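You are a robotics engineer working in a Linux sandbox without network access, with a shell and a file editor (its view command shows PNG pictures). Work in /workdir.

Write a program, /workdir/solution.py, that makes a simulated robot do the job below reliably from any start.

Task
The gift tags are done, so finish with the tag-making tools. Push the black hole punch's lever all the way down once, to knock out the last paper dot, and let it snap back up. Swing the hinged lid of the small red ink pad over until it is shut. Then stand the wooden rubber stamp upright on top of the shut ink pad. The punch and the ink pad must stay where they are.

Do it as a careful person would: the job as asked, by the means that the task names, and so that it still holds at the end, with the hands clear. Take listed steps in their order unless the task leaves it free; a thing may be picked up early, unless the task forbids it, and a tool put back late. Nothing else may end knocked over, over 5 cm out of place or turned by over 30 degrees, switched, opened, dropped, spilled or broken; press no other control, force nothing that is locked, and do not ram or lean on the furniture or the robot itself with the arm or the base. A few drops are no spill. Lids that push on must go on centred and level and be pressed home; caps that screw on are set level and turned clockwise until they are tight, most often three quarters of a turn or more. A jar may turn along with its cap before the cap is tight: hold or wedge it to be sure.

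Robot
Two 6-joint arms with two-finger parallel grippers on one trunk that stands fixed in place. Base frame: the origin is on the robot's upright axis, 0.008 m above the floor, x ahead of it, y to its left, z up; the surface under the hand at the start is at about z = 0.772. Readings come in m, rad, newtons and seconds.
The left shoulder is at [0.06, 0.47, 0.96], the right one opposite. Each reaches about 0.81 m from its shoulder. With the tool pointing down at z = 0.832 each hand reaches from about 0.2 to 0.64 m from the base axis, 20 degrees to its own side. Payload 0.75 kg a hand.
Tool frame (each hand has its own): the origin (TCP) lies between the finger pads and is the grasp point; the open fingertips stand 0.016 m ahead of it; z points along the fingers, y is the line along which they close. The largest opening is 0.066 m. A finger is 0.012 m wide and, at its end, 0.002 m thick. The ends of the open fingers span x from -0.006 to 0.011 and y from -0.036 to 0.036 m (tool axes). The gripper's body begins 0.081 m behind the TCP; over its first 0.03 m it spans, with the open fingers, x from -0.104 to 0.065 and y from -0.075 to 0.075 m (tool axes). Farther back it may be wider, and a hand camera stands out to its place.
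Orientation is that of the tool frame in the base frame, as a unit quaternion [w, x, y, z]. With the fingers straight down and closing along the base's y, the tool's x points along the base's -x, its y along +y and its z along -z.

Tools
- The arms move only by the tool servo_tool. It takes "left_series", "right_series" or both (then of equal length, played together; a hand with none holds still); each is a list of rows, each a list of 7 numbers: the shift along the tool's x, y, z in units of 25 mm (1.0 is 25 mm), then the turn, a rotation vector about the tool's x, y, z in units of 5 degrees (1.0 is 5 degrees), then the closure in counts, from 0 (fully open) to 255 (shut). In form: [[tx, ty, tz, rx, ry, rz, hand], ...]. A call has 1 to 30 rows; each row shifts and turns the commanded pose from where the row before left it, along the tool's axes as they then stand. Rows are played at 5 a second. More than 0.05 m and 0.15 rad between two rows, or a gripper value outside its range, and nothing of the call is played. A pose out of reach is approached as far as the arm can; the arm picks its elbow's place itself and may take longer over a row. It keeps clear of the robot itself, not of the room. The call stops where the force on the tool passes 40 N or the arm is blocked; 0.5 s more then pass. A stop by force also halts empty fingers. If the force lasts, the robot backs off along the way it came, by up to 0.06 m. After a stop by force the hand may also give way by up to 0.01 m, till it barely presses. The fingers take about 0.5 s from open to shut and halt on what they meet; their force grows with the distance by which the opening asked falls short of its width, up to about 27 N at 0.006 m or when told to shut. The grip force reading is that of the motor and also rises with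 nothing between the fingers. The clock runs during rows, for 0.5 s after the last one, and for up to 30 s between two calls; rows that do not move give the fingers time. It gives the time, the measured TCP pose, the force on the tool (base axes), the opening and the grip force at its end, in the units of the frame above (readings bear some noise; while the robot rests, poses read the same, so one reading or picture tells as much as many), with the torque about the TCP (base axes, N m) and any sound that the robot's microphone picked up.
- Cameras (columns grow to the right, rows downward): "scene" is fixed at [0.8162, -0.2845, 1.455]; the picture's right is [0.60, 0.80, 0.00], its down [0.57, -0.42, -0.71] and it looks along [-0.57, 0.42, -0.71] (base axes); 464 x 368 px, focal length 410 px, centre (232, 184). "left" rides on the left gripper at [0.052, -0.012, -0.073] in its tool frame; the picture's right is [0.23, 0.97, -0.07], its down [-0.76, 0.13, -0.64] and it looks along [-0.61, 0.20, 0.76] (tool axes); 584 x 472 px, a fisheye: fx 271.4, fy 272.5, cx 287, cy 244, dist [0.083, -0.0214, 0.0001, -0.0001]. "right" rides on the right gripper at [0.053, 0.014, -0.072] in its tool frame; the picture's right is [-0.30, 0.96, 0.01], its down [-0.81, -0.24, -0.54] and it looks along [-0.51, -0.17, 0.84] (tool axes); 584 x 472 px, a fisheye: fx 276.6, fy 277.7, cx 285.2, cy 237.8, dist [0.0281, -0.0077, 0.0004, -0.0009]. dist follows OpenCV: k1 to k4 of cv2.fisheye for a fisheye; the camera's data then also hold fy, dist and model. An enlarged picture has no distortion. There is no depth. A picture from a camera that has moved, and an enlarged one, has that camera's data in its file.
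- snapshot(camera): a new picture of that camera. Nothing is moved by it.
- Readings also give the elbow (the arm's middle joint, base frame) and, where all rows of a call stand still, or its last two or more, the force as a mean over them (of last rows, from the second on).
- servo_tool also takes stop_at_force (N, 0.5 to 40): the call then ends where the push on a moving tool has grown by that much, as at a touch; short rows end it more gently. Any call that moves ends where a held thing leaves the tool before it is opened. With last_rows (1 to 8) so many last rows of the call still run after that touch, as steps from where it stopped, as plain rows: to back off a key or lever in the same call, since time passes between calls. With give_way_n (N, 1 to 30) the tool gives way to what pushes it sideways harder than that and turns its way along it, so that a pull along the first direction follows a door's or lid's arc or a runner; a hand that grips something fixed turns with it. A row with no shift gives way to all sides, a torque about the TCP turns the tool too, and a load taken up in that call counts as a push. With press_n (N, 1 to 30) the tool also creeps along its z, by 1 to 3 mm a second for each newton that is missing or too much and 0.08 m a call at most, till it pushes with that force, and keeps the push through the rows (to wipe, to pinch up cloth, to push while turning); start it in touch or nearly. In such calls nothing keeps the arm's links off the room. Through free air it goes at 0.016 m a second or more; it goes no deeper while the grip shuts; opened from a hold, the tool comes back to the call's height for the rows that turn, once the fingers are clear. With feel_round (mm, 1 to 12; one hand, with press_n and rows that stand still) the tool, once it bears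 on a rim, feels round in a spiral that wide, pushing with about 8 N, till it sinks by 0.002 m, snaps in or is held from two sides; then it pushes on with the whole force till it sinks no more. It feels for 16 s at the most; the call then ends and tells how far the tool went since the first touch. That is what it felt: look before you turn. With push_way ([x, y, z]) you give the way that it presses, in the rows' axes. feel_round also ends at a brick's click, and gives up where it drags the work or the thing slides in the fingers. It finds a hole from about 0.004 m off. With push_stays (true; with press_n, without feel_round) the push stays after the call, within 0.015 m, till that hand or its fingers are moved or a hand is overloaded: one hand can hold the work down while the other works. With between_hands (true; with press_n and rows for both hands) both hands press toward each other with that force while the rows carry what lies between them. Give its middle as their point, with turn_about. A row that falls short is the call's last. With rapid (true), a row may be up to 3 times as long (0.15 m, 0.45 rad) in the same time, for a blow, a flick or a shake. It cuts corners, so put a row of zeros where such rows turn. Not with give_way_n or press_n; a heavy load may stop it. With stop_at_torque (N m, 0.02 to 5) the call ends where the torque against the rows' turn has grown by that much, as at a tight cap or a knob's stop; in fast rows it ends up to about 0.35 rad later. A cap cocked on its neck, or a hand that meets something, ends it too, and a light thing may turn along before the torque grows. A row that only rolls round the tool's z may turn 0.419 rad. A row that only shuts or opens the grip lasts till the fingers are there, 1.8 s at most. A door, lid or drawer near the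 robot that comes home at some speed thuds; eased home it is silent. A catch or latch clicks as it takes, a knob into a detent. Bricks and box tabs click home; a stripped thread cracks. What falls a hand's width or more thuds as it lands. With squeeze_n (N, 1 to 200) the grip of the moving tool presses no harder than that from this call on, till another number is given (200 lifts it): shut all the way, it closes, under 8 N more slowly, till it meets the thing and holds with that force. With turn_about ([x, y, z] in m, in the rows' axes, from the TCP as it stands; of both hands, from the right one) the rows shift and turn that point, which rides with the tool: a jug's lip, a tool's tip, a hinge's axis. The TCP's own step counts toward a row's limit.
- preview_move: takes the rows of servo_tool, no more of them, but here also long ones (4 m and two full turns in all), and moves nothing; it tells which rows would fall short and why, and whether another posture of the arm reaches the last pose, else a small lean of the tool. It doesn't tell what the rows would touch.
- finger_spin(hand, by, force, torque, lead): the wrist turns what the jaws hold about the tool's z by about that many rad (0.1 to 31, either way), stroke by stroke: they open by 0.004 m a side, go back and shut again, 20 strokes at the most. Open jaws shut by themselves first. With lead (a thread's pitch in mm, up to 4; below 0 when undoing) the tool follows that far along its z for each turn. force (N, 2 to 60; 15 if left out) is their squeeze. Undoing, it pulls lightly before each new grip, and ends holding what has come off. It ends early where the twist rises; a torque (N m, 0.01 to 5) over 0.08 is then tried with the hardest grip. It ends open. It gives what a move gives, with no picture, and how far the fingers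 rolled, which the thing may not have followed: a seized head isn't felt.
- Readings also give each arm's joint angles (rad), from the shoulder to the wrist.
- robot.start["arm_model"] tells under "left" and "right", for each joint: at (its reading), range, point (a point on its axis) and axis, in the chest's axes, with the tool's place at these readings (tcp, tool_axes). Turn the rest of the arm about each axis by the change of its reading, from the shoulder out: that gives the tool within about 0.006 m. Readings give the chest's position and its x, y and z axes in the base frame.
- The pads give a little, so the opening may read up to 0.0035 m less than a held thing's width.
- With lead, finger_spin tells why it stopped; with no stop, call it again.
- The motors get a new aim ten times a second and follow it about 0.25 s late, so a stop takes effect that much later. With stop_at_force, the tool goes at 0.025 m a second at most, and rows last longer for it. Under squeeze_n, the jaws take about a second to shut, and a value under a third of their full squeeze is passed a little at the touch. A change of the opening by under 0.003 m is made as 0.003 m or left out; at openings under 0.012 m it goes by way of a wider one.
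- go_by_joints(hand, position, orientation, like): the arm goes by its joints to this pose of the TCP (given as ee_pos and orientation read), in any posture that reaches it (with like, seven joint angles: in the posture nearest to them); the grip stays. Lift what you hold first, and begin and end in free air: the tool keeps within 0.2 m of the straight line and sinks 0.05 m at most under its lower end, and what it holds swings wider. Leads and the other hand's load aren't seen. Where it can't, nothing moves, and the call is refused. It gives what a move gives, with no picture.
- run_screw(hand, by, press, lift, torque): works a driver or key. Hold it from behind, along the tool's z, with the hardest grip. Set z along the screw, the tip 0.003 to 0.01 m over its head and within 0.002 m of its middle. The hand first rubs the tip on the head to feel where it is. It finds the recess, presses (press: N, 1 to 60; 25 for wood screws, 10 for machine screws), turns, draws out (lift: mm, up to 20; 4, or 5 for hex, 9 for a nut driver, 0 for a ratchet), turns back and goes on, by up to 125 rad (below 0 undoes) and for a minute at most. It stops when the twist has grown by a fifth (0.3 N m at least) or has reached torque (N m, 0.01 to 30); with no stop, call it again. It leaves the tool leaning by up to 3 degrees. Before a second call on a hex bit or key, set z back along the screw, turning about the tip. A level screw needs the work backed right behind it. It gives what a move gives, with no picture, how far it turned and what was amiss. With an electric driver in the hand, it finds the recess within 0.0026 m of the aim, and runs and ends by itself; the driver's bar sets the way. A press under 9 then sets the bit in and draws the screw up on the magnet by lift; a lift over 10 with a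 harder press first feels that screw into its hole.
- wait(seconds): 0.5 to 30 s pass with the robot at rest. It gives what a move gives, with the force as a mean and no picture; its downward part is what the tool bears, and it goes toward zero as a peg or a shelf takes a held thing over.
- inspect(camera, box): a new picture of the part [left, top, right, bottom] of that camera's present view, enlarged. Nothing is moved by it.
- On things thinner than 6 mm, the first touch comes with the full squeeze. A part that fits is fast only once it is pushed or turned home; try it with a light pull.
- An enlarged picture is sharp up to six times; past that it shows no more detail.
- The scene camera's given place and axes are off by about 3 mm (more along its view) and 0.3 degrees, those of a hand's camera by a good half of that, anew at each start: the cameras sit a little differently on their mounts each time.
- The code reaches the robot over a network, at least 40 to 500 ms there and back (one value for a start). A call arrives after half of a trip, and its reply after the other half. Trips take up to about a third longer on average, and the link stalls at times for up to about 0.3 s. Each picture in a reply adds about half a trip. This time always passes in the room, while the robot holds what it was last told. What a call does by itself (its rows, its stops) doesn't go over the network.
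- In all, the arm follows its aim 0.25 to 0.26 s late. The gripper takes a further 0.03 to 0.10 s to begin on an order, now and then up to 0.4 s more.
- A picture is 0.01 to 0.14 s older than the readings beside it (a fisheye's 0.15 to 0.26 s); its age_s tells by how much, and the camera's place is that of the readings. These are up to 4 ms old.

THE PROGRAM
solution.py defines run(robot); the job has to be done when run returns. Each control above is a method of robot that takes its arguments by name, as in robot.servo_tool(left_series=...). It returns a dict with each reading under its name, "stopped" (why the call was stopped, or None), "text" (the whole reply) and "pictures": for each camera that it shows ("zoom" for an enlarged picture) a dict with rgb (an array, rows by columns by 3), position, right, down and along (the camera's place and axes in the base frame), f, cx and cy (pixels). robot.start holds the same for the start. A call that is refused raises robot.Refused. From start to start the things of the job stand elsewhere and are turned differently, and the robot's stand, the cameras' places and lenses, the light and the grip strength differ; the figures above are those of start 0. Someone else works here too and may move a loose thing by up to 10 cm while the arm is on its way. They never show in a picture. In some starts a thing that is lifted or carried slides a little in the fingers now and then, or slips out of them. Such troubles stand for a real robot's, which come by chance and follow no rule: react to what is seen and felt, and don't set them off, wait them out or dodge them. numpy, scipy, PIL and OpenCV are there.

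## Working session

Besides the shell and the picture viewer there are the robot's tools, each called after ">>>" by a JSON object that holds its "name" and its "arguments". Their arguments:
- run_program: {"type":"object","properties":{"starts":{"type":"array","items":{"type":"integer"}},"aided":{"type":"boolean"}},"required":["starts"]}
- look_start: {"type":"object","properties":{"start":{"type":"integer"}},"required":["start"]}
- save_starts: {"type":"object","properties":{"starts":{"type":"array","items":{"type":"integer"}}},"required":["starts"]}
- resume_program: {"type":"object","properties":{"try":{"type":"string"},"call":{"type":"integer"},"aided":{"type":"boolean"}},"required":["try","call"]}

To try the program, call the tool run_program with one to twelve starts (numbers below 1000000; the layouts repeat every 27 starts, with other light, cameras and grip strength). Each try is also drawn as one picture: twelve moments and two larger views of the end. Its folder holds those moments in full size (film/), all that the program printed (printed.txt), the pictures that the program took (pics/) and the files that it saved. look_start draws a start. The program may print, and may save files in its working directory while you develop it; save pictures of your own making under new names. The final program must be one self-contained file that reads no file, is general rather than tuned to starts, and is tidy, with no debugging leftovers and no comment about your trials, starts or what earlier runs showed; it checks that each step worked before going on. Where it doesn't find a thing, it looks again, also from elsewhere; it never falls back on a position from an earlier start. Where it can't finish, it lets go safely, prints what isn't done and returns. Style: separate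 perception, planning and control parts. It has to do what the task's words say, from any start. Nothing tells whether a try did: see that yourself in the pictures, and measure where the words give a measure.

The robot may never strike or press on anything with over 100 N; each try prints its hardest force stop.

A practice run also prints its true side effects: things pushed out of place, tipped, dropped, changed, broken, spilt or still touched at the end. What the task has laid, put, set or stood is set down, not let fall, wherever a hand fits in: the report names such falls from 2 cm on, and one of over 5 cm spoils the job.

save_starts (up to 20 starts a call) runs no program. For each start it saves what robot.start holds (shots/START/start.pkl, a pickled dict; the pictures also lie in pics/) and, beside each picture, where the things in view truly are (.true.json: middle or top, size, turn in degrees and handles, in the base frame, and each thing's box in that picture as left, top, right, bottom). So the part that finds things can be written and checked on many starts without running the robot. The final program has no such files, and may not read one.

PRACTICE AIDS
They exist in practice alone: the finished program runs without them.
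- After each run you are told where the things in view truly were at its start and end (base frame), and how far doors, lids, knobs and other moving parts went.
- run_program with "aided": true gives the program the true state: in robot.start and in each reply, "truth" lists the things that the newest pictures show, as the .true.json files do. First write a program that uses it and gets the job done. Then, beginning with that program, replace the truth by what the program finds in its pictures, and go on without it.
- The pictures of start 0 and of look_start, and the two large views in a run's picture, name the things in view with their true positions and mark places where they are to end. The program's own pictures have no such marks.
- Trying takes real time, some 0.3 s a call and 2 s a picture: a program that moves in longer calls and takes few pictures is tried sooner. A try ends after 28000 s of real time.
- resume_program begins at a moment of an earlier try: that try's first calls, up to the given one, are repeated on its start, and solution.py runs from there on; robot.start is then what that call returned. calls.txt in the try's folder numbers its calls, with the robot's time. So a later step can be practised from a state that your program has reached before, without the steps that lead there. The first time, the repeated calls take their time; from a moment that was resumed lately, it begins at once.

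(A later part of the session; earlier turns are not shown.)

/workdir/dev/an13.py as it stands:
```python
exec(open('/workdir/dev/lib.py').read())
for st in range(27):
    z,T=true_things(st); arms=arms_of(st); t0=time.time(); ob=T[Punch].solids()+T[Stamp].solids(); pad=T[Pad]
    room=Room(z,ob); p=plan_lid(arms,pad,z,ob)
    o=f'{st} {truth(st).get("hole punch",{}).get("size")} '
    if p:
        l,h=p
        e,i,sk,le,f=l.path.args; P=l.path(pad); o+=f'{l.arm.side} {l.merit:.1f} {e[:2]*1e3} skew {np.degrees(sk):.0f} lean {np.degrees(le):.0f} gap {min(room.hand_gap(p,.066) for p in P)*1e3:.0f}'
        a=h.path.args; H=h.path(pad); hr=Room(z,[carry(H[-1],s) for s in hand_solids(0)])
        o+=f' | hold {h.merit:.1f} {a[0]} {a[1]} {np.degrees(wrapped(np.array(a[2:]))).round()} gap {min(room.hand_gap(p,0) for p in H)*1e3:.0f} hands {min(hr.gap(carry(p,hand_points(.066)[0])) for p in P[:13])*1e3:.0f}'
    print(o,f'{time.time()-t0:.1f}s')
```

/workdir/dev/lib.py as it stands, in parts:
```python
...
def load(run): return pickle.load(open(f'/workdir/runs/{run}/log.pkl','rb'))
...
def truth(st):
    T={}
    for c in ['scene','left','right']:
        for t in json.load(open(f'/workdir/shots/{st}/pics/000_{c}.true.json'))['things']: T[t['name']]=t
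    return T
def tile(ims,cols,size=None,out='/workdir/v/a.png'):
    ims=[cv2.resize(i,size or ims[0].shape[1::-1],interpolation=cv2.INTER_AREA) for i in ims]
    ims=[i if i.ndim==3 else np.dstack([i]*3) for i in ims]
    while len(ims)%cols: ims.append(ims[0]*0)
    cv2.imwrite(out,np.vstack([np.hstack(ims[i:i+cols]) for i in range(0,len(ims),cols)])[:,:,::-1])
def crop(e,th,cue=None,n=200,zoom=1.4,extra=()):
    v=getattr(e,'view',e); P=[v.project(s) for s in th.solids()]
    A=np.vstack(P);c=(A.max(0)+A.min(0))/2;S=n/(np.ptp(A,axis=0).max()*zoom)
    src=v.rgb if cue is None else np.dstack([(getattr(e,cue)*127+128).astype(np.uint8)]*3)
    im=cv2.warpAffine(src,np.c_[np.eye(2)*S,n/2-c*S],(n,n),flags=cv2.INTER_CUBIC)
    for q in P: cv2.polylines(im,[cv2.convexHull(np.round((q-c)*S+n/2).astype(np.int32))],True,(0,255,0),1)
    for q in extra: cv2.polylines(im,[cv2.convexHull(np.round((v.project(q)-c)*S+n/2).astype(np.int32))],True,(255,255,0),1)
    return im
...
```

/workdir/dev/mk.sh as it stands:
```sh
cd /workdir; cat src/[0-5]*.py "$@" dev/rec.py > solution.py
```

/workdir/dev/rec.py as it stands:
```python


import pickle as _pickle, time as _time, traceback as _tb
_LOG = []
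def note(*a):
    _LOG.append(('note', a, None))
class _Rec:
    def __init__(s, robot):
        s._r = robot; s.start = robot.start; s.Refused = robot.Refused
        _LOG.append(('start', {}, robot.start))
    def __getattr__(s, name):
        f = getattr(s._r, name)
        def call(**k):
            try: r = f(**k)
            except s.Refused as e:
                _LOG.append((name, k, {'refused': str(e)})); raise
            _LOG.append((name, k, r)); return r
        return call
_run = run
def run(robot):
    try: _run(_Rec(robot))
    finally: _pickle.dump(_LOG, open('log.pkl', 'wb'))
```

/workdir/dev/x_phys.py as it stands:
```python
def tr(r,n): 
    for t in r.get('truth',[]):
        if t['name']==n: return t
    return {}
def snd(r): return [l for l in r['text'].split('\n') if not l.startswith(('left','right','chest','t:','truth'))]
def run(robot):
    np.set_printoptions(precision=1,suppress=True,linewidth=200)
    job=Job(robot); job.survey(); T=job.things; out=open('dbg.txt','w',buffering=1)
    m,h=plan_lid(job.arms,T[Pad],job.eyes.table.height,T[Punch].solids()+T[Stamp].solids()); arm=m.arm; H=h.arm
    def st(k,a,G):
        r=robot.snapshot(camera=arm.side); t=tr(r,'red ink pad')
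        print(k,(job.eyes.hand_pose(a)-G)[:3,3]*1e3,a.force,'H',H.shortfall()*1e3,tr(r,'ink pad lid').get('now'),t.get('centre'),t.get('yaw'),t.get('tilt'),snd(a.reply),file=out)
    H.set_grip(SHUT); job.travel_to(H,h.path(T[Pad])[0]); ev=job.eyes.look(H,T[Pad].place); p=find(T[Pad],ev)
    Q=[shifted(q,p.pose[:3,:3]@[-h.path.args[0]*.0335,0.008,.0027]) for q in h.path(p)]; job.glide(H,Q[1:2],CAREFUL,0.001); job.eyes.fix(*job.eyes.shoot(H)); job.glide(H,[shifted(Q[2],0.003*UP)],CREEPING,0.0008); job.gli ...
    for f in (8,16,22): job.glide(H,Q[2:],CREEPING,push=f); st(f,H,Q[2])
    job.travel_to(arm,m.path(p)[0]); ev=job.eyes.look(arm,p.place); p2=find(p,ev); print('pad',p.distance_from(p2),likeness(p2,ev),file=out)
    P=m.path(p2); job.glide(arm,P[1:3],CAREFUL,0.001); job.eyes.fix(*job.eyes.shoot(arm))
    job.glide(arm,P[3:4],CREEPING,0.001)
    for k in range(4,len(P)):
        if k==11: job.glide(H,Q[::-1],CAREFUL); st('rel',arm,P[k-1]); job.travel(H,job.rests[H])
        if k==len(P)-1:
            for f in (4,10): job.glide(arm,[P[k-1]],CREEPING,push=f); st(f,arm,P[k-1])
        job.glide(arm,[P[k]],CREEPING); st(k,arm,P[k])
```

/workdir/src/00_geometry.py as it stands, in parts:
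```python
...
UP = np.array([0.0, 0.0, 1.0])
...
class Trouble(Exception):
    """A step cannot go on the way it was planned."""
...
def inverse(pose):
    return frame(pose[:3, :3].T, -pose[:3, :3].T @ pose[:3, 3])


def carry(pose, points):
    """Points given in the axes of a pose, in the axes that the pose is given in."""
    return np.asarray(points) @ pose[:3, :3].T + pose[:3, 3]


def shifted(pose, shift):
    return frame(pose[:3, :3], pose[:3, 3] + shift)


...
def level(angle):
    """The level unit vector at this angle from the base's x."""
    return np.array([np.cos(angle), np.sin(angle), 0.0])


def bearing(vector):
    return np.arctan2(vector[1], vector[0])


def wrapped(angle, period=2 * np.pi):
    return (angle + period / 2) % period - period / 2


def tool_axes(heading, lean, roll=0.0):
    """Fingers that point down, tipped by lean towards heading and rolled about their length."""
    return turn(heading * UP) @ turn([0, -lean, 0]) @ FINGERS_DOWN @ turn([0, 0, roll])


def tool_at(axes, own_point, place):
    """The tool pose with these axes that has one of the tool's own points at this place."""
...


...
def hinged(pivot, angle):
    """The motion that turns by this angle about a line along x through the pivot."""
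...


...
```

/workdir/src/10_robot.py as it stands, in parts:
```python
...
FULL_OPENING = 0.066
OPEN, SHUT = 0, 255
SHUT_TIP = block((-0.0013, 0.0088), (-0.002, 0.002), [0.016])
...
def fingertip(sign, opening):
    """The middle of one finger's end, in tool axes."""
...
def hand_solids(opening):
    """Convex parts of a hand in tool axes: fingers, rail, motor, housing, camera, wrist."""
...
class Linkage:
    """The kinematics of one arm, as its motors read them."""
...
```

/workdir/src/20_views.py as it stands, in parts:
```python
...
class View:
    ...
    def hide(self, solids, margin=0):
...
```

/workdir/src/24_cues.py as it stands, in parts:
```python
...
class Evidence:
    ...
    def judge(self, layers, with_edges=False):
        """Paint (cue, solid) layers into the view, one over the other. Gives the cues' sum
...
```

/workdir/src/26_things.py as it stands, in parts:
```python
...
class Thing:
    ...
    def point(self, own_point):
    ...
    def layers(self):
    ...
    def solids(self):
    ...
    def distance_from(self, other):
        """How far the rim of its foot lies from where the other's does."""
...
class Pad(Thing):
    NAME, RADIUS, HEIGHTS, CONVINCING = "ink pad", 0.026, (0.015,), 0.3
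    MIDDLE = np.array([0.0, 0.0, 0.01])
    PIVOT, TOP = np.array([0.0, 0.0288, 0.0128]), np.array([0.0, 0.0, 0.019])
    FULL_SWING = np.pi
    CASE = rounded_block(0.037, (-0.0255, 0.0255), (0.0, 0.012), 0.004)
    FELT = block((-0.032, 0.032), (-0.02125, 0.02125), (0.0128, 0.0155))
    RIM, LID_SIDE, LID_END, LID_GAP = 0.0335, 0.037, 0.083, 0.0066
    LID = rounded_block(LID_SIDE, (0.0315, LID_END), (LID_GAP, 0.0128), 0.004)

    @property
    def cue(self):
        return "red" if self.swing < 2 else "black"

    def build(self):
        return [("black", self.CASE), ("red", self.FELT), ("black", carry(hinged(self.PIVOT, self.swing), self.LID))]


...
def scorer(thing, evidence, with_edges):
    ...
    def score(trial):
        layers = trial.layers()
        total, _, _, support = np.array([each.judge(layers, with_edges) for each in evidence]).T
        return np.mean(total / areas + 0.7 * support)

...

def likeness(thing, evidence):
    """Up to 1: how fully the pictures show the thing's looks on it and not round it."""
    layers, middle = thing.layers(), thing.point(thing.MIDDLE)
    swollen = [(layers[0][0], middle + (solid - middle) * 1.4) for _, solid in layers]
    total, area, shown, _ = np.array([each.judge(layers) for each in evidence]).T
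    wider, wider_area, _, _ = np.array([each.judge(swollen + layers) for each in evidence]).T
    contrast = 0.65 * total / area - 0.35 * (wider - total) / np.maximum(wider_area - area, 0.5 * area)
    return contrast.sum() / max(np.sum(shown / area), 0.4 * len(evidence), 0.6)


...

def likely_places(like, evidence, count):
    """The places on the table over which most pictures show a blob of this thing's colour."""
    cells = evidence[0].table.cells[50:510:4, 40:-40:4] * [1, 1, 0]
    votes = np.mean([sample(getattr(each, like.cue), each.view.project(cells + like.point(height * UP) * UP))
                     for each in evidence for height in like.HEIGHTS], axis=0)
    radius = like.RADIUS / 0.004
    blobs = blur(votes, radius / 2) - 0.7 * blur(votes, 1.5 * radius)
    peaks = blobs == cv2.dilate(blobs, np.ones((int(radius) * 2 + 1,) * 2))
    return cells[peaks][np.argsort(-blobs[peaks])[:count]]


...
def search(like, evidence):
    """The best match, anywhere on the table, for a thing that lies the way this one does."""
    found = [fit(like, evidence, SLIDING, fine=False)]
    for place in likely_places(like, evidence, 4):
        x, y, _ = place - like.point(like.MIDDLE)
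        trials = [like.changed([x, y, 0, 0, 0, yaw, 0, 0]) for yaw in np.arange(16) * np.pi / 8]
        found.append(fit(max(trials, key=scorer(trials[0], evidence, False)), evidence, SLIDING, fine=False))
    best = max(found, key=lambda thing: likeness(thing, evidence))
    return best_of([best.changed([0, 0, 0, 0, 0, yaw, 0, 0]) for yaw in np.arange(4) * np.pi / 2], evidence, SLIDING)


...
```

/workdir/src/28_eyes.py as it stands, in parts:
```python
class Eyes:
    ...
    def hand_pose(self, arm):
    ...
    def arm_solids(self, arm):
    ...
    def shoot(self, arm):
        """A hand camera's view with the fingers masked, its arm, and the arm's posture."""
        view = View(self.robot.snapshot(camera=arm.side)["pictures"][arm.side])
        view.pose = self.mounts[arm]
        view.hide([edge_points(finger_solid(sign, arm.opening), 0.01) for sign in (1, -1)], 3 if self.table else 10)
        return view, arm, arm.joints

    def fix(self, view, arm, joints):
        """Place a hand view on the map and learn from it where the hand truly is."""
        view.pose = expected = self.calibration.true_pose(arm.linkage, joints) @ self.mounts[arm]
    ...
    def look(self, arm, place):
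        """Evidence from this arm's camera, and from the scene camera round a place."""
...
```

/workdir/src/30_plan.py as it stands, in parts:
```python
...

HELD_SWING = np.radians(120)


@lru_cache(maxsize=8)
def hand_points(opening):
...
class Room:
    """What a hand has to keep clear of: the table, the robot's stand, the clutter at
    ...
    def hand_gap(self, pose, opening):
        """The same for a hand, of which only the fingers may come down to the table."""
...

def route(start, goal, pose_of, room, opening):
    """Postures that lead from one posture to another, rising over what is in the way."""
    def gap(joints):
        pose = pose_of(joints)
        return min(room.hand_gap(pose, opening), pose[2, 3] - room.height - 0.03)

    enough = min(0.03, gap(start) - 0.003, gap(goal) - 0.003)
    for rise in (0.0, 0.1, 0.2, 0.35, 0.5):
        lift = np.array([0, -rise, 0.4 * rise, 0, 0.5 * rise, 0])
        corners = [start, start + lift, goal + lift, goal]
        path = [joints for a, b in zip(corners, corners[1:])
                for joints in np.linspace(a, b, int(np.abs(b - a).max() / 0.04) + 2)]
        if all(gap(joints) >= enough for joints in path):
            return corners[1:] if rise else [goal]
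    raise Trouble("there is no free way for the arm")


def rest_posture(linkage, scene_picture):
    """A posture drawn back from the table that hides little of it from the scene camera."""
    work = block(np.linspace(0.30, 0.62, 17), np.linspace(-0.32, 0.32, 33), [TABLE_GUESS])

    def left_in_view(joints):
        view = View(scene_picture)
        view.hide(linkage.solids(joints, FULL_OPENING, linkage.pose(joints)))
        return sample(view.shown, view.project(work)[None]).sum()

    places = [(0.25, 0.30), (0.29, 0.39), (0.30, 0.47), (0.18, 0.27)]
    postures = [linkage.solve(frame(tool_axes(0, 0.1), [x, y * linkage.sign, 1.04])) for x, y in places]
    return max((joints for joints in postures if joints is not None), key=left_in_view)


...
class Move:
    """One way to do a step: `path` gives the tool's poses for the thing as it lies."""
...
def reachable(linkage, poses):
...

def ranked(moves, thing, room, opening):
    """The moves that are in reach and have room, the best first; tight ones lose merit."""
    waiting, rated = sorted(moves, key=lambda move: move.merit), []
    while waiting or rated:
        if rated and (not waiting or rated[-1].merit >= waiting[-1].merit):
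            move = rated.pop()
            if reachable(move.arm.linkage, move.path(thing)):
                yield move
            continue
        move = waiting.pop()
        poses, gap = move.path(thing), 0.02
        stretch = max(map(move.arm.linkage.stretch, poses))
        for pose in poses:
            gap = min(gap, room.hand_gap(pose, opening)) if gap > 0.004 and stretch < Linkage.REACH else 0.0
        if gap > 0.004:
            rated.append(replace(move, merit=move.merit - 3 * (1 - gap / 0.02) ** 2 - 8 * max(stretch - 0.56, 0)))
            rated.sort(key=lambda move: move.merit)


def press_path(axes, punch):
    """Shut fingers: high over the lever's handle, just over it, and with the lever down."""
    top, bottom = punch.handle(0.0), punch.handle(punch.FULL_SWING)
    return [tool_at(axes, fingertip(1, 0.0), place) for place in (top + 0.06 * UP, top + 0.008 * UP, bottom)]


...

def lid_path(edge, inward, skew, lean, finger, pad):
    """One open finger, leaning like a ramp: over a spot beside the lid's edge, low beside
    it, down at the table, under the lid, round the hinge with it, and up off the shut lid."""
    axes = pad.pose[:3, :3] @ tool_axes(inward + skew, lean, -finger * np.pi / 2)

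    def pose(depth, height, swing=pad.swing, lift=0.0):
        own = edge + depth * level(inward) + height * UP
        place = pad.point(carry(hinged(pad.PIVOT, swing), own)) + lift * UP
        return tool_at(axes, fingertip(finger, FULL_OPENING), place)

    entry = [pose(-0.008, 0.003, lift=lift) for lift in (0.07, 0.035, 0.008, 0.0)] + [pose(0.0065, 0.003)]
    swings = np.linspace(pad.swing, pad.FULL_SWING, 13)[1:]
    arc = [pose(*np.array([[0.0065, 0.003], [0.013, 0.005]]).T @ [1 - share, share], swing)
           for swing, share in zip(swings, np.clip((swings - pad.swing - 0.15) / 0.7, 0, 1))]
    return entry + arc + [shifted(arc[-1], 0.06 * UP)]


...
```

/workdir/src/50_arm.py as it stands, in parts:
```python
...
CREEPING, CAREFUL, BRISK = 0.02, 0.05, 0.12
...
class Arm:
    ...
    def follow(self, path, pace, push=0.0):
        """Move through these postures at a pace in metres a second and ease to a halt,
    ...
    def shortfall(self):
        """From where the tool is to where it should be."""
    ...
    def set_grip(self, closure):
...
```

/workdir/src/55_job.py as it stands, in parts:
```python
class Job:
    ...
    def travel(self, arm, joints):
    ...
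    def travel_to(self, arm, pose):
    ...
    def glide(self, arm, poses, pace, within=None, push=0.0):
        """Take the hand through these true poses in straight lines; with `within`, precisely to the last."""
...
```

>>> {"name": "run_program", "arguments": {"starts": [0], "aided": true}}

```text
start 0: the program crashed; ended at 84 s after 42 calls; force stops 0; side effects: ink pad is still touched; picture: runs/009_start0/film.png
truly, at the start (base frame, m): hole punch lever middle [0.469, 0.212, 0.826], turned to -0.0 degrees (shut 0.0, open 16.0); ink pad lid middle [0.375, 0.037, 0.783], turned to -0.0 degrees (shut 0.0, open 180.0); rubber stamp middle [0.566, -0.07, 0.811], turned 119.0 degrees; red ink pad middle [0.423, 0.008, 0.78], turned 58.0 degrees; hole punch middle [0.478, 0.217, 0.79], turned -63.0 degrees; fox card middle [0.625, -0.076, 0.773], turned -68.0 degrees; paper hat cutout middle [0.614, 0.007, 0.773], turned 100.0 degrees; frosted paper sprig middle [0.654, -0.069, 0.772], turned 47.0 degrees; paper deer cutout middle [0.678, -0.087, 0.773], turned 25.0 degrees; plywood sledge shape middle [0.659, 0.022, 0.775], turned 71.0 degrees; paper baubles cutout middle [0.675, -0.012, 0.774], turned -129.0 degrees; paper poinsettia middle [0.661, 0.025, 0.772], turned 64.0 degrees; foam tape roll middle [0.645, 0.089, 0.777], turned -88.0 degrees; paper snowball cutout middle [0.693, 0.0, 0.773], turned 13.0 degrees
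truly, at the end (base frame, m): hole punch lever middle [0.469, 0.212, 0.826], turned to -0.0 degrees (shut 0.0, open 16.0); ink pad lid middle [0.375, 0.038, 0.783], turned to -0.0 degrees (shut 0.0, open 180.0); rubber stamp middle [0.566, -0.07, 0.811], turned 119.0 degrees; red ink pad middle [0.423, 0.008, 0.78], turned 58.0 degrees; paper hat cutout middle [0.614, 0.007, 0.773], turned 100.0 degrees; fox card middle [0.625, -0.076, 0.773], turned -68.0 degrees; hole punch middle [0.478, 0.217, 0.79], turned -63.0 degrees; plywood sledge shape middle [0.659, 0.022, 0.775], turned 71.0 degrees; paper poinsettia middle [0.661, 0.025, 0.772], turned 64.0 degrees; foam tape roll middle [0.645, 0.089, 0.777], turned -88.0 degrees; frosted paper sprig middle [0.654, -0.069, 0.772], turned 47.0 degrees; paper baubles cutout middle [0.675, -0.012, 0.774], turned -129.0 degrees; paper poinsettia middle [0.678, 0.041, 0.773], turned -13.0 degrees; paper deer cutout middle [0.678, -0.087, 0.773], turned 25.0 degrees; paper snowball cutout middle [0.693, 0.0, 0.773], turned 13.0 degrees; paper poinsettia middle [0.693, 0.021, 0.773], turned 0.0 degrees
truly, parts that move: hole punch lever turns from 0 (shut) to 16 (open) degrees: -0 at the start, -0 to -0 on the way, -0 at the end; ink pad lid turns from 0 (shut) to 180 (open) degrees: -0 at the start, -0 to -0 on the way, -0 at the end
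Traceback (most recent call last):
  File "solution.py", line 1357, in run
    try: _run(_Rec(robot))
         ~~~~^^^^^^^^^^^^^
  File "solution.py", line 1330, in run
    P=m.path(p2); job.glide(arm,P[1:3],CAREFUL,0.001); job.eyes.fix(*job.eyes.shoot(arm))
                  ~~~~~~~~~^^^^^^^^^^^^^^^^^^^^^^^^^^
  File "solution.py", line 1286, in glide
    path.append(self.eyes.calibration.joints_for(arm.linkage, nudged(last, share * twist), path[-1]))
                ~~~~~~~~~~~~~~~~~~~~~~~~~~~~~~~~^^^^^^^^^^^^^^^^^^^^^^^^^^^^^^^^^^^^^^^^^^^^^^^^^^^^
  File "solution.py", line 567, in joints_for
    raise Trouble("a pose on the way is out of the arm's reach")
<run_path>.Trouble: a pose on the way is out of the arm's reach
```

```bash
cd /workdir && cut -c1-200 runs/009_start0/dbg.txt | head -26
```

```text
touch [0.9 0.2 0.5] [-12.2 -10.6   6.2] H [-0.9 -0.2 -0.5] -0.0 [0.423, 0.008, 0.78] 58.0 0 []
8 [1.6 0.8 0. ] [-3.5 -2.9  9.5] H [-1.6 -0.8 -0. ] -0.0 [0.423, 0.008, 0.78] 58.0 0 []
16 [ 1.9  1.1 -0.3] [-7.7 -6.2 16.3] H [-1.9 -1.1  0.3] -0.0 [0.423, 0.008, 0.78] 58.0 0 []
22 [ 2.   1.2 -0.4] [-2.4 -3.8 20.9] H [-2.  -1.2  0.4] -0.0 [0.423, 0.008, 0.78] 58.0 0 []
pad 0.1389676086947818 0.7351563821563116
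```

```bash
cd /workdir && cat >> dev/lib.py <<'E'
class Replay:
    class Refused(Exception): pass
    def __init__(s,run): s.L=[l for l in load(run) if l[0]!='note']; s.start=s.L[0][2]; s.i=0
    def __getattr__(s,name):
        def call(**k):
            s.i+=1
            if s.i>=len(s.L) or s.L[s.i][0]!=name: raise StopIteration(f'replay diverged at {s.i}')
            r=s.L[s.i][2]
            if 'refused' in r: raise s.Refused(r['refused'])
            return r
        return call
E
cat > dev/an14.py <<'E'
exec(open('/workdir/dev/lib.py').read()); exec(open('/workdir/dev/x_phys.py').read().replace('dbg.txt','/tmp/dbg.txt'))
F=[];_f=find
def find(l,e): r=_f(l,e); F.append((l,r,e)); return r
try: run(Replay('009_start0'))
except Exception as e: print(e)
l,r,ev=F[-1]; print(likeness(l,ev),likeness(r,ev),[np.array(e.judge(t.layers())) for t in(l,r) for e in ev])
tile([crop(e,t,c,zoom=2) for t in (l,r) for e in ev for c in (None,'red','black')],6)
E
python dev/an14.py; sed -i 's/p2=find(p,ev)/p2=p/' dev/x_phys.py; bash dev/mk.sh dev/x_phys.py
```

```text
a pose on the way is out of the arm's reach
0.6258527003796732 0.7351563821563116 [array([ 8323.5, 15861. , 14703. ,     0. ]), array([12029.4, 31252. , 18862. ,     0. ]), array([ 4421.6, 18361. , 10159. ,     0. ]), array([ 4666.1, 28049. ,  8336. ,     0. ])]
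```

>>> {"name": "run_program", "arguments": {"starts": [0], "aided": true}}

```text
start 0: the program ran to its end; ended at 145 s after 82 calls; force stops 0; side effects: ink pad was pushed out of place; the hand isn't clear of ink pad lid; picture: runs/010_start0/film.png
truly, at the start (base frame, m): hole punch lever middle [0.469, 0.212, 0.826], turned to -0.0 degrees (shut 0.0, open 16.0); ink pad lid middle [0.375, 0.037, 0.783], turned to -0.0 degrees (shut 0.0, open 180.0); rubber stamp middle [0.566, -0.07, 0.811], turned 119.0 degrees; red ink pad middle [0.423, 0.008, 0.78], turned 58.0 degrees; hole punch middle [0.478, 0.217, 0.79], turned -63.0 degrees; fox card middle [0.625, -0.076, 0.773], turned -68.0 degrees; paper hat cutout middle [0.614, 0.007, 0.773], turned 100.0 degrees; frosted paper sprig middle [0.654, -0.069, 0.772], turned 47.0 degrees; paper deer cutout middle [0.678, -0.087, 0.773], turned 25.0 degrees; plywood sledge shape middle [0.659, 0.022, 0.775], turned 71.0 degrees; paper baubles cutout middle [0.675, -0.012, 0.774], turned -129.0 degrees; paper poinsettia middle [0.661, 0.025, 0.772], turned 64.0 degrees; foam tape roll middle [0.645, 0.089, 0.777], turned -88.0 degrees; paper snowball cutout middle [0.693, 0.0, 0.773], turned 13.0 degrees
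truly, at the end (base frame, m): hole punch lever middle [0.469, 0.212, 0.826], turned to -0.0 degrees (shut 0.0, open 16.0); ink pad lid middle [0.43, -0.011, 0.812], turned to 84.2 degrees (shut 0.0, open 180.0); rubber stamp middle [0.566, -0.07, 0.811], turned 119.0 degrees; red ink pad middle [0.455, -0.034, 0.78], turned 48.0 degrees; paper hat cutout middle [0.614, 0.007, 0.773], turned 100.0 degrees; fox card middle [0.625, -0.076, 0.773], turned -68.0 degrees; plywood sledge shape middle [0.659, 0.022, 0.775], turned 71.0 degrees; paper poinsettia middle [0.661, 0.025, 0.772], turned 64.0 degrees; hole punch middle [0.478, 0.217, 0.79], turned -63.0 degrees; foam tape roll middle [0.645, 0.089, 0.777], turned -88.0 degrees; frosted paper sprig middle [0.654, -0.069, 0.772], turned 47.0 degrees; paper baubles cutout middle [0.675, -0.012, 0.774], turned -129.0 degrees; paper poinsettia middle [0.678, 0.041, 0.773], turned -13.0 degrees; paper deer cutout middle [0.678, -0.087, 0.773], turned 25.0 degrees; paper snowball cutout middle [0.693, 0.0, 0.773], turned 13.0 degrees; paper poinsettia middle [0.693, 0.021, 0.773], turned 0.0 degrees
truly, parts that move: hole punch lever turns from 0 (shut) to 16 (open) degrees: -0 at the start, -0 to -0 on the way, -0 at the end; ink pad lid turns from 0 (shut) to 180 (open) degrees: -0 at the start, -0 to 84.2 on the way, 84.2 at the end
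```

```bash
cd /workdir && cut -c1-200 runs/010_start0/dbg.txt | head -26
```

```text
touch [0.1 0.5 0.7] [-10.1 -11.4   6.9] H [-0.1 -0.5 -0.7] -0.0 [0.423, 0.008, 0.78] 58.0 0 []
8 [ 1.1  1.3 -0. ] [-11.8 -10.4  11.2] H [-1.1 -1.3 -0. ] -0.0 [0.423, 0.008, 0.78] 58.0 0 []
16 [ 1.3  1.8 -0.2] [-11.7 -10.5  17.5] H [-1.3 -1.8  0.2] -0.0 [0.423, 0.008, 0.78] 58.0 0 []
22 [ 1.4  2.2 -0.3] [-2.2 -4.2 19.8] H [-1.4 -2.2  0.3] -0.0 [0.423, 0.008, 0.78] 58.0 0 []
pad 0.0 0.6210385732265089
4 [-2.2  0.6 -1.5] [-6.2 11.3  5.8] H [-1.4 -2.2  0.3] -0.0 [0.423, 0.009, 0.78] 58.0 0 []
5 [-2.9  2.1 -8.3] [  5.1 -12.7 -18.1] H [-1.4 -2.2  0.3] 0.3 [0.423, 0.009, 0.78] 58.0 0 []
6 [-1.5  0.3 -0.5] [-1.7  1.6 -9.5] H [-1.4 -2.2  0.3] 25.7 [0.423, 0.009, 0.78] 58.0 0 []
7 [-1.6  0.3 -0.9] [-2.4  0.8 -9.6] H [-1.4 -2.2  0.3] 38.1 [0.423, 0.009, 0.78] 58.0 0 []
8 [-1.2  0.3 -0.4] [-2.5  0.8 -8.8] H [-1.4 -2.2  0.3] 53.7 [0.423, 0.009, 0.78] 58.0 0 []
9 [-1.6  0.2 -1.8] [-7.9 10.7  4.2] H [-1.4 -2.2  0.3] 68.3 [0.423, 0.009, 0.78] 58.0 0 []
10 [-2.   0.3 -1.5] [-8.2 11.7  4.8] H [-1.4 -2.2  0.3] 82.7 [0.423, 0.009, 0.78] 58.0 0 []
rel [-2.   0.3 -1.5] [-8.2 11.7  4.8] H [-0.4  0.3 -0.4] 83.4 [0.418, -0.005, 0.78] 58.0 0 []
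11 [-1.4  0.2 -2. ] [-8.5 10.   4. ] H [-1.1  0.   2.4] 83.5 [0.425, -0.009, 0.78] 56.0 0 []
12 [-1.9 -0.2 -1.5] [-7.3 12.3  4.4] H [-1.1  0.   2.4] 83.6 [0.433, -0.015, 0.78] 54.0 0 []
13 [-1.  -0.1 -1.9] [-8.1 11.7  4.9] H [-1.1  0.   2.4] 83.8 [0.44, -0.021, 0.78] 52.0 0 []
14 [-1.1  0.5 -1.9] [-8.3 11.4  6.9] H [-1.1  0.   2.4] 83.8 [0.446, -0.025, 0.78] 50.0 0 []
15 [-1.8  0.  -1.4] [-8.1 10.5  7.4] H [-1.1  0.   2.4] 83.8 [0.449, -0.028, 0.78] 50.0 0 []
16 [-1.9  0.  -1.9] [-8.2 10.   6.7] H [-1.1  0.   2.4] 83.9 [0.451, -0.03, 0.78] 49.0 0 []
4 [-1.6 -0.1 -4.6] [-3.5  3.3  6. ] H [-1.1  0.   2.4] 83.9 [0.452, -0.03, 0.78] 49.0 0 []
10 [ -3.5   3.  -16. ] [-5.   6.1  7.2] H [-1.1  0.   2.4] 83.9 [0.452, -0.03, 0.78] 49.0 0 []
17 [-0.6 -0.2  0.9] [-0.1  0.4 -8.8] H [-1.1  0.   2.4] 84.2 [0.455, -0.034, 0.78] 48.0 0 []
```

View /workdir/v/a.png

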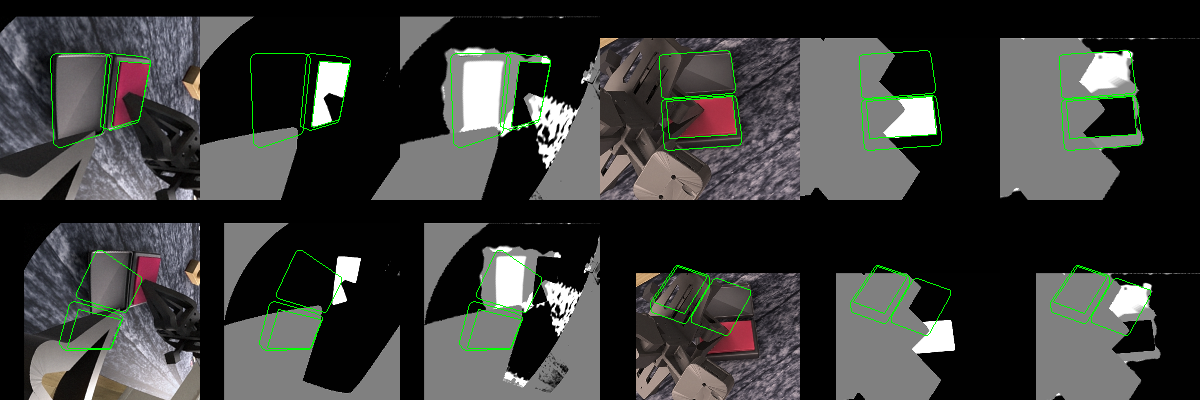

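```bash
cd /workdir && python - <<'E'
s=open('src/30_plan.py').read()
s=s.replace("HELD_SWING = np.radians(120)\n\n\n","")
a=s.index('def route('); b=s.index('def rest_posture')
s=s[:a]+'''def route(start, goal, pose_of, room, opening):
    """Postures that lead from one posture to another, rising or drawing back from what is in the way."""
    def gap(joints):
        pose = pose_of(joints)
        return min(room.hand_gap(pose, opening), pose[2, 3] - room.height - 0.045)

    def free(first, second):
        count = int(np.abs(second - first).max() / 0.03) + 2
        return all(gap(joints) >= enough for joints in np.linspace(first, second, count))

    detours = [np.zeros(6)] + [size * np.array([0, -1, bend, 0, 0, 0]) for size in (0.12, 0.25, 0.45) for bend in (0.5, 1.4)]
    for slack in (0.9, 0.5):
        least = min(0.035, gap(start), gap(goal))
        enough = min(slack * least, least - 0.002)
        outs, ins = ([step for step in detours if free(end, end + step)] for end in (start, goal))
        for out, back in sorted(itertools.product(outs, ins), key=lambda pair: np.abs(pair).sum()):
            if free(start + out, goal + back):
                return [start + out] * bool(out.any()) + [goal + back] * bool(back.any()) + [goal]
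    raise Trouble("there is no free way for the arm")


'''+s[b:]
a=s.index('def ranked('); b=s.index('def press_path')
s=s[:a]+'''def ranked(moves, thing, rooms, opening):
    """The moves that are in reach and have room, the best first; tight ones lose merit.
    `rooms` holds one room for the whole path, or one for each of its poses."""
    waiting, rated = sorted(moves, key=lambda move: move.merit), []
    while waiting or rated:
        if rated and (not waiting or rated[-1].merit >= waiting[-1].merit):
            move = rated.pop()
            if reachable(move.arm.linkage, move.path(thing)):
                yield move
            continue
        move = waiting.pop()
        poses, gap = move.path(thing), 0.02
        stretch = max(map(move.arm.linkage.stretch, poses))
        for pose, room in zip(poses, itertools.cycle(rooms)):
            gap = min(gap, room.hand_gap(pose, opening)) if gap > 0.004 and stretch < Linkage.REACH else 0.0
        if gap > 0.004:
            rated.append(replace(move, merit=move.merit - 3 * (1 - gap / 0.02) ** 2 - 8 * max(stretch - 0.56, 0)))
            rated.sort(key=lambda move: move.merit)


'''+s[b:]
a=s.index('def lid_path(')
s=s[:a]+'''LID_STATIONS = np.radians([15, 30, 45, 60, 75, 90, 105, 118, 130, 145, 158, 170, 180])
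BESIDE, DOWN, UNDER, FREED, TIPPED, HOME = 2, 3, 4, 7, 13, 17


def lid_path(edge, inward, skew, lean, finger, pad):
    """One open finger, leaning like a ramp. It comes from above to BESIDE the lid's edge, goes
    DOWN and UNDER it, and round the hinge till the lid is FREED, TIPPED over and HOME."""
    axes = pad.pose[:3, :3] @ tool_axes(inward + skew, lean, -finger * np.pi / 2)

    def pose(depth, height, swing):
        own = carry(hinged(pad.PIVOT, swing), edge + depth * level(inward) + height * UP)
        return tool_at(axes, fingertip(finger, FULL_OPENING), pad.point(own))

    below = 0.003 - 0.007 * np.sin(pad.swing)
    poses = [shifted(pose(-0.008, below, pad.swing), lift * UP) for lift in (0.07, 0.035, 0.008, 0.0)]
    poses.append(pose(0.0065, below, pad.swing))
    for swing in np.maximum(LID_STATIONS, pad.swing):
        poses.append(pose(np.interp(swing, [0.15, 0.85], [0.0065, 0.013]), np.interp(swing, [0.15, 0.85], [0.003, 0.005]), swing))
    return poses + [shifted(poses[-1], 0.07 * UP)]


def lid_moves(arm, pad):
    edges = [([x, pad.LID_END, 0], -np.pi / 2, -4 * abs(x)) for x in (0.0, 0.022, -0.022)]
    edges += [([side * pad.LID_SIDE, y, 0], (1 + side) * np.pi / 2, 70 * (y - 0.08))
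              for side in (1, -1) for y in (0.072, 0.063)]
    ways = itertools.product(edges, np.radians([0, 15, -15, 30, -30, 45, -45]), np.radians([52, 44, 36]), (1, -1))
    for (edge, inward, merit), skew, lean, finger in ways:
        yield Move(arm, partial(lid_path, np.array(edge), inward, skew, lean, finger), merit + 4 * (lean - 0.91) - skew ** 2)


def hold_path(heading, lean, roll, pad):
    """Shut fingers: from above onto the pad near its hinge; then over to its front, onto that, and away."""
    axes = pad.pose[:3, :3] @ tool_axes(heading, lean, roll)
    heights = SHUT_TIP @ axes[2]
    tip = SHUT_TIP[heights < heights.min() + 0.001].mean(axis=0)
    rear, front = (tool_at(axes, tip, pad.point([x, y, pad.FELT[:, 2].max()]))
                   for x, y in ((0.0, 0.014), (-0.018 * np.cos(heading), -0.013)))
    away = 0.02 * UP - 0.05 * axes[:, 2]
    return [shifted(rear, away), shifted(rear, 0.008 * UP), rear, shifted(front, 0.008 * UP), front, shifted(front, away - 0.01 * UP)]


def hold_moves(arm, pad):
    ahead = bearing((pad.place - arm.linkage.shoulder) @ pad.pose[:3, :3])
    ways = itertools.product(np.radians(np.arange(-80, 81, 20)), np.radians([20, 32, 42, 52]), np.arange(-3, 5) * np.pi / 4)
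    for skew, lean, roll in ways:
        yield Move(arm, partial(hold_path, ahead + skew, lean, roll), -1.5 * (lean - 0.35) - 0.2 * skew ** 2 - 0.1 * abs(roll))


def plan_lid(arms, pad, height, obstacles):
    """A move that swings the lid, and one with which the other hand holds the pad meanwhile."""
    def hold_rooms(early, late):
        return [Room(height, early)] * 3 + [Room(height, late)] * 3

    def swept_lid(first, last):
        return np.vstack([replace(pad, swing=swing).solids()[-1] for swing in np.radians(np.linspace(first, last, 5))])

    def swept_hand(poses):
        return [np.vstack([carry(pose, solid) for pose in poses]) for solid in hand_solids(FULL_OPENING)]

    pairs = []
    for lifter, holder in (arms, arms[::-1]):
        rooms = hold_rooms(obstacles + [swept_lid(0, 50)], obstacles + [swept_lid(45, 135)])
        holds = list(ranked(hold_moves(holder, pad), pad, rooms, 0.0))
        for lift in itertools.islice(ranked(lid_moves(lifter, pad), pad, [Room(height, obstacles)], FULL_OPENING), 40):
            if not holds or any(merit >= lift.merit + holds[0].merit - 0.3 for merit, _, _ in pairs):
                break
            poses = lift.path(pad)
            rooms = hold_rooms(swept_hand(poses[:FREED + 1]), swept_hand(poses[FREED:TIPPED + 1]))
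            for hold in itertools.islice(ranked(holds, pad, rooms, 0.0), 1):
                pairs.append((lift.merit + hold.merit, lift, hold))
    return max(pairs, key=lambda pair: pair[0])[1:] if pairs else None


'''
open('src/30_plan.py','w').write(s)
s=open('src/26_things.py').read()
s=s.replace("    RIM, LID_SIDE, LID_END, LID_GAP = 0.0335, 0.037,","    LID_SIDE, LID_END, LID_GAP = 0.037,")
a=s.index('def likeness'); b=s.index('def likely_places')
s=s[:a]+'''def support(thing, evidence):
    """Up to 1 for each picture: how fully it shows the thing's looks on it and not round it."""
    layers, middle = thing.layers(), thing.point(thing.MIDDLE)
    swollen = [(layers[0][0], middle + (solid - middle) * 1.4) for _, solid in layers]
    total, area, _, _ = np.array([each.judge(layers) for each in evidence]).T
    wider, wider_area, _, _ = np.array([each.judge(swollen + layers) for each in evidence]).T
    return np.sum(0.65 * total / area - 0.35 * (wider - total) / np.maximum(wider_area - area, 0.5 * area))


def sight(thing, evidence):
    """Up to 1 for each picture: how much it shows of the place where the thing should be."""
    return sum(shown / area for _, area, shown, _ in (each.judge(thing.layers()) for each in evidence))


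def likeness(thing, evidence):
    return support(thing, evidence) / max(sight(thing, evidence), 0.3 * len(evidence), 0.6)


'''+s[b:]
s=s.replace("key=lambda thing: likeness(thing, evidence)","key=lambda thing: support(thing, evidence)").replace("total, _, _, support = np","total, _, _, edges = np").replace("0.7 * support)","0.7 * edges)")
open('src/26_things.py','w').write(s)
s=open('src/28_eyes.py').read()
s=s.replace('''3 if self.table else 10)
''','''3 if self.table else 10)
        view.pose = self.hand_pose(arm) @ self.mounts[arm]
        others = [solid for other in self.arms if other is not arm for solid in self.arm_solids(other)[2:]]
        view.hide([solid for solid in others if carry(inverse(view.pose), solid)[:, 2].min() > 0], 3)
''')
open('src/28_eyes.py','w').write(s)
s=open('dev/an13.py').read()
s=s.replace("""{a[0]} {a[1]} {np.degrees(wrapped(np.array(a[2:]))).round()}""","{np.degrees(wrapped(np.array(a))).round()}").replace("H[-1]","H[-2]").replace("""{truth(st).get("hole punch",{}).get("size")} ""","").replace("P[:13]","P[:14]")
open('dev/an13.py','w').write(s)
E
python dev/an13.py
```

```text
0 left -0.0 [ 0. 83.] skew 0 lean 52 gap 26 | hold -3.2 [55. 52. 45.] gap 14 hands 18 0.5s
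1 left -1.2 [22. 83.] skew -15 lean 52 gap 9 | hold -2.1 [77. 52. 90.] gap 17 hands 23 0.8s
2 left -0.7 [37. 72.] skew 0 lean 52 gap 16 | hold -2.2 [ 81.  52. -90.] gap 17 hands 21 0.9s
3 left -1.6 [-37.  63.] skew 0 lean 52 gap 13 | hold -1.8 [99. 52. 90.] gap 17 hands 23 1.1s
4 left -1.9 [-37.  72.] skew 0 lean 36 gap 15 | hold -3.0 [126.  52.  90.] gap 17 hands 18 1.6s
5 right -0.6 [37. 72.] skew -15 lean 52 gap 26 | hold -3.1 [76. 42. 90.] gap 16 hands 8 1.3s
6 left -1.5 [37. 63.] skew 15 lean 52 gap 28 | hold -3.8 [88. 42. 90.] gap 12 hands 7 1.9s
7 left -0.0 [ 0. 83.] skew 0 lean 52 gap 19 | hold -2.6 [66. 52. 90.] gap 17 hands 15 0.6s
8  0.5s
9 left -0.8 [-37.  72.] skew -15 lean 52 gap 17 | hold -2.0 [97. 52. 90.] gap 17 hands 19 0.7s
10 left -1.3 [ 0. 83.] skew 15 lean 44 gap 10 | hold -3.2 [43. 52. 45.] gap 14 hands 10 1.2s
11 left -0.0 [ 0. 83.] skew 0 lean 52 gap 28 | hold -1.8 [82. 52. 90.] gap 17 hands 17 0.9s
12 right -0.2 [-22.  83.] skew -15 lean 52 gap 18 | hold -2.4 [89. 52.  0.] gap 8 hands 20 0.9s
13 left -3.3 [-37.  63.] skew 0 lean 36 gap 8 | hold -3.1 [126.  52.  90.] gap 17 hands 20 1.1s
14 right -2.0 [22. 83.] skew -30 lean 52 gap 6 | hold -2.6 [116.  52.  90.] gap 12 hands 12 0.7s
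15 left -0.8 [22. 83.] skew 15 lean 52 gap 13 | hold -2.2 [107.  52.  90.] gap 17 hands 13 0.8s
16  0.4s
17 left -0.3 [ 0. 83.] skew 15 lean 52 gap 20 | hold -1.7 [88. 52. 90.] gap 17 hands 16 0.7s
18  0.5s
19  1.1s
20  0.4s
21  1.1s
22  0.5s
23  0.4s
24 right -0.6 [37. 72.] skew 0 lean 52 gap 25 | hold -1.8 [85. 52. 90.] gap 17 hands 23 1.0s
25 right -0.1 [ 0. 83.] skew 0 lean 52 gap 17 | hold -3.1 [138.  52. -45.] gap 14 hands 25 0.7s
26 left -2.9 [-37.  63.] skew -15 lean 44 gap 9 | hold -3.1 [84. 52.  0.] gap 11 hands 11 0.6s
```

```bash
cd /workdir && python - <<'E'
s=open('dev/x_phys.py').read()
a=s.index("    def st(k,a,G):")
s=s[:a]+'''    def st(k,a,G):
        r=robot.snapshot(camera=arm.side); t=tr(r,'red ink pad')
        print(k,(job.eyes.hand_pose(a)-G)[:3,3]*1e3,a.force,tr(r,'ink pad lid').get('now'),t.get('centre'),t.get('yaw'),t.get('tilt'),*snd(a.reply),file=out)
    H.set_grip(SHUT); job.travel_to(H,h.path(T[Pad])[0]); ev=job.eyes.look(H,T[Pad].place); p=find(T[Pad],ev)
    Q=h.path(p); job.glide(H,Q[1:2],CAREFUL,0.0015); job.glide(H,Q[2:3],CREEPING); job.glide(H,Q[2:3],CREEPING,push=24); st('hold',H,Q[2])
    job.travel_to(arm,m.path(p)[0]); ev=job.eyes.look(arm,p.place); p2=find(p,ev); print('pad',p.distance_from(p2),likeness(p2,ev),file=out)
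    P=m.path(p2); Q=h.path(p2); job.glide(arm,P[1:3],CAREFUL,0.001); job.eyes.fix(*job.eyes.shoot(arm))
    job.glide(arm,P[3:4],CREEPING,0.001); job.glide(arm,P[4:5],CREEPING); G=shifted(P[4],0.004*UP)
    for f in range(0,27,3):
        job.glide(arm,[G],CREEPING,push=-f)
        if f>5: st(f'lift{f}',arm,G)
        if arm.shortfall()[2]<-0.002: break
    job.glide(arm,P[6:FREED+1],CREEPING); st('freed',arm,P[FREED])
    H.follow([H.goal],CREEPING); job.glide(H,[Q[1],Q[3],Q[4]],CREEPING); job.glide(H,[Q[4]],CREEPING,push=10); st('front',H,Q[4])
    job.glide(arm,P[FREED+1:12],CREEPING); st(11,arm,P[11])
    H.follow([H.goal],CREEPING); job.glide(H,[Q[3],Q[5]],CAREFUL); job.travel(H,job.rests[H])
    for k in (12,13,15,17): job.glide(arm,P[k-(k>13):k+1],CREEPING); st(k,arm,P[k])
    for f in (5,12,20): job.glide(arm,[P[HOME]],CREEPING,push=f); st(f'push{f}',arm,P[HOME])
    arm.follow([arm.goal],CREEPING); job.glide(arm,P[-1:],CAREFUL)
'''
open('dev/x_phys.py','w').write(s)
E
bash dev/mk.sh dev/x_phys.py
```

```text
(no output)
```

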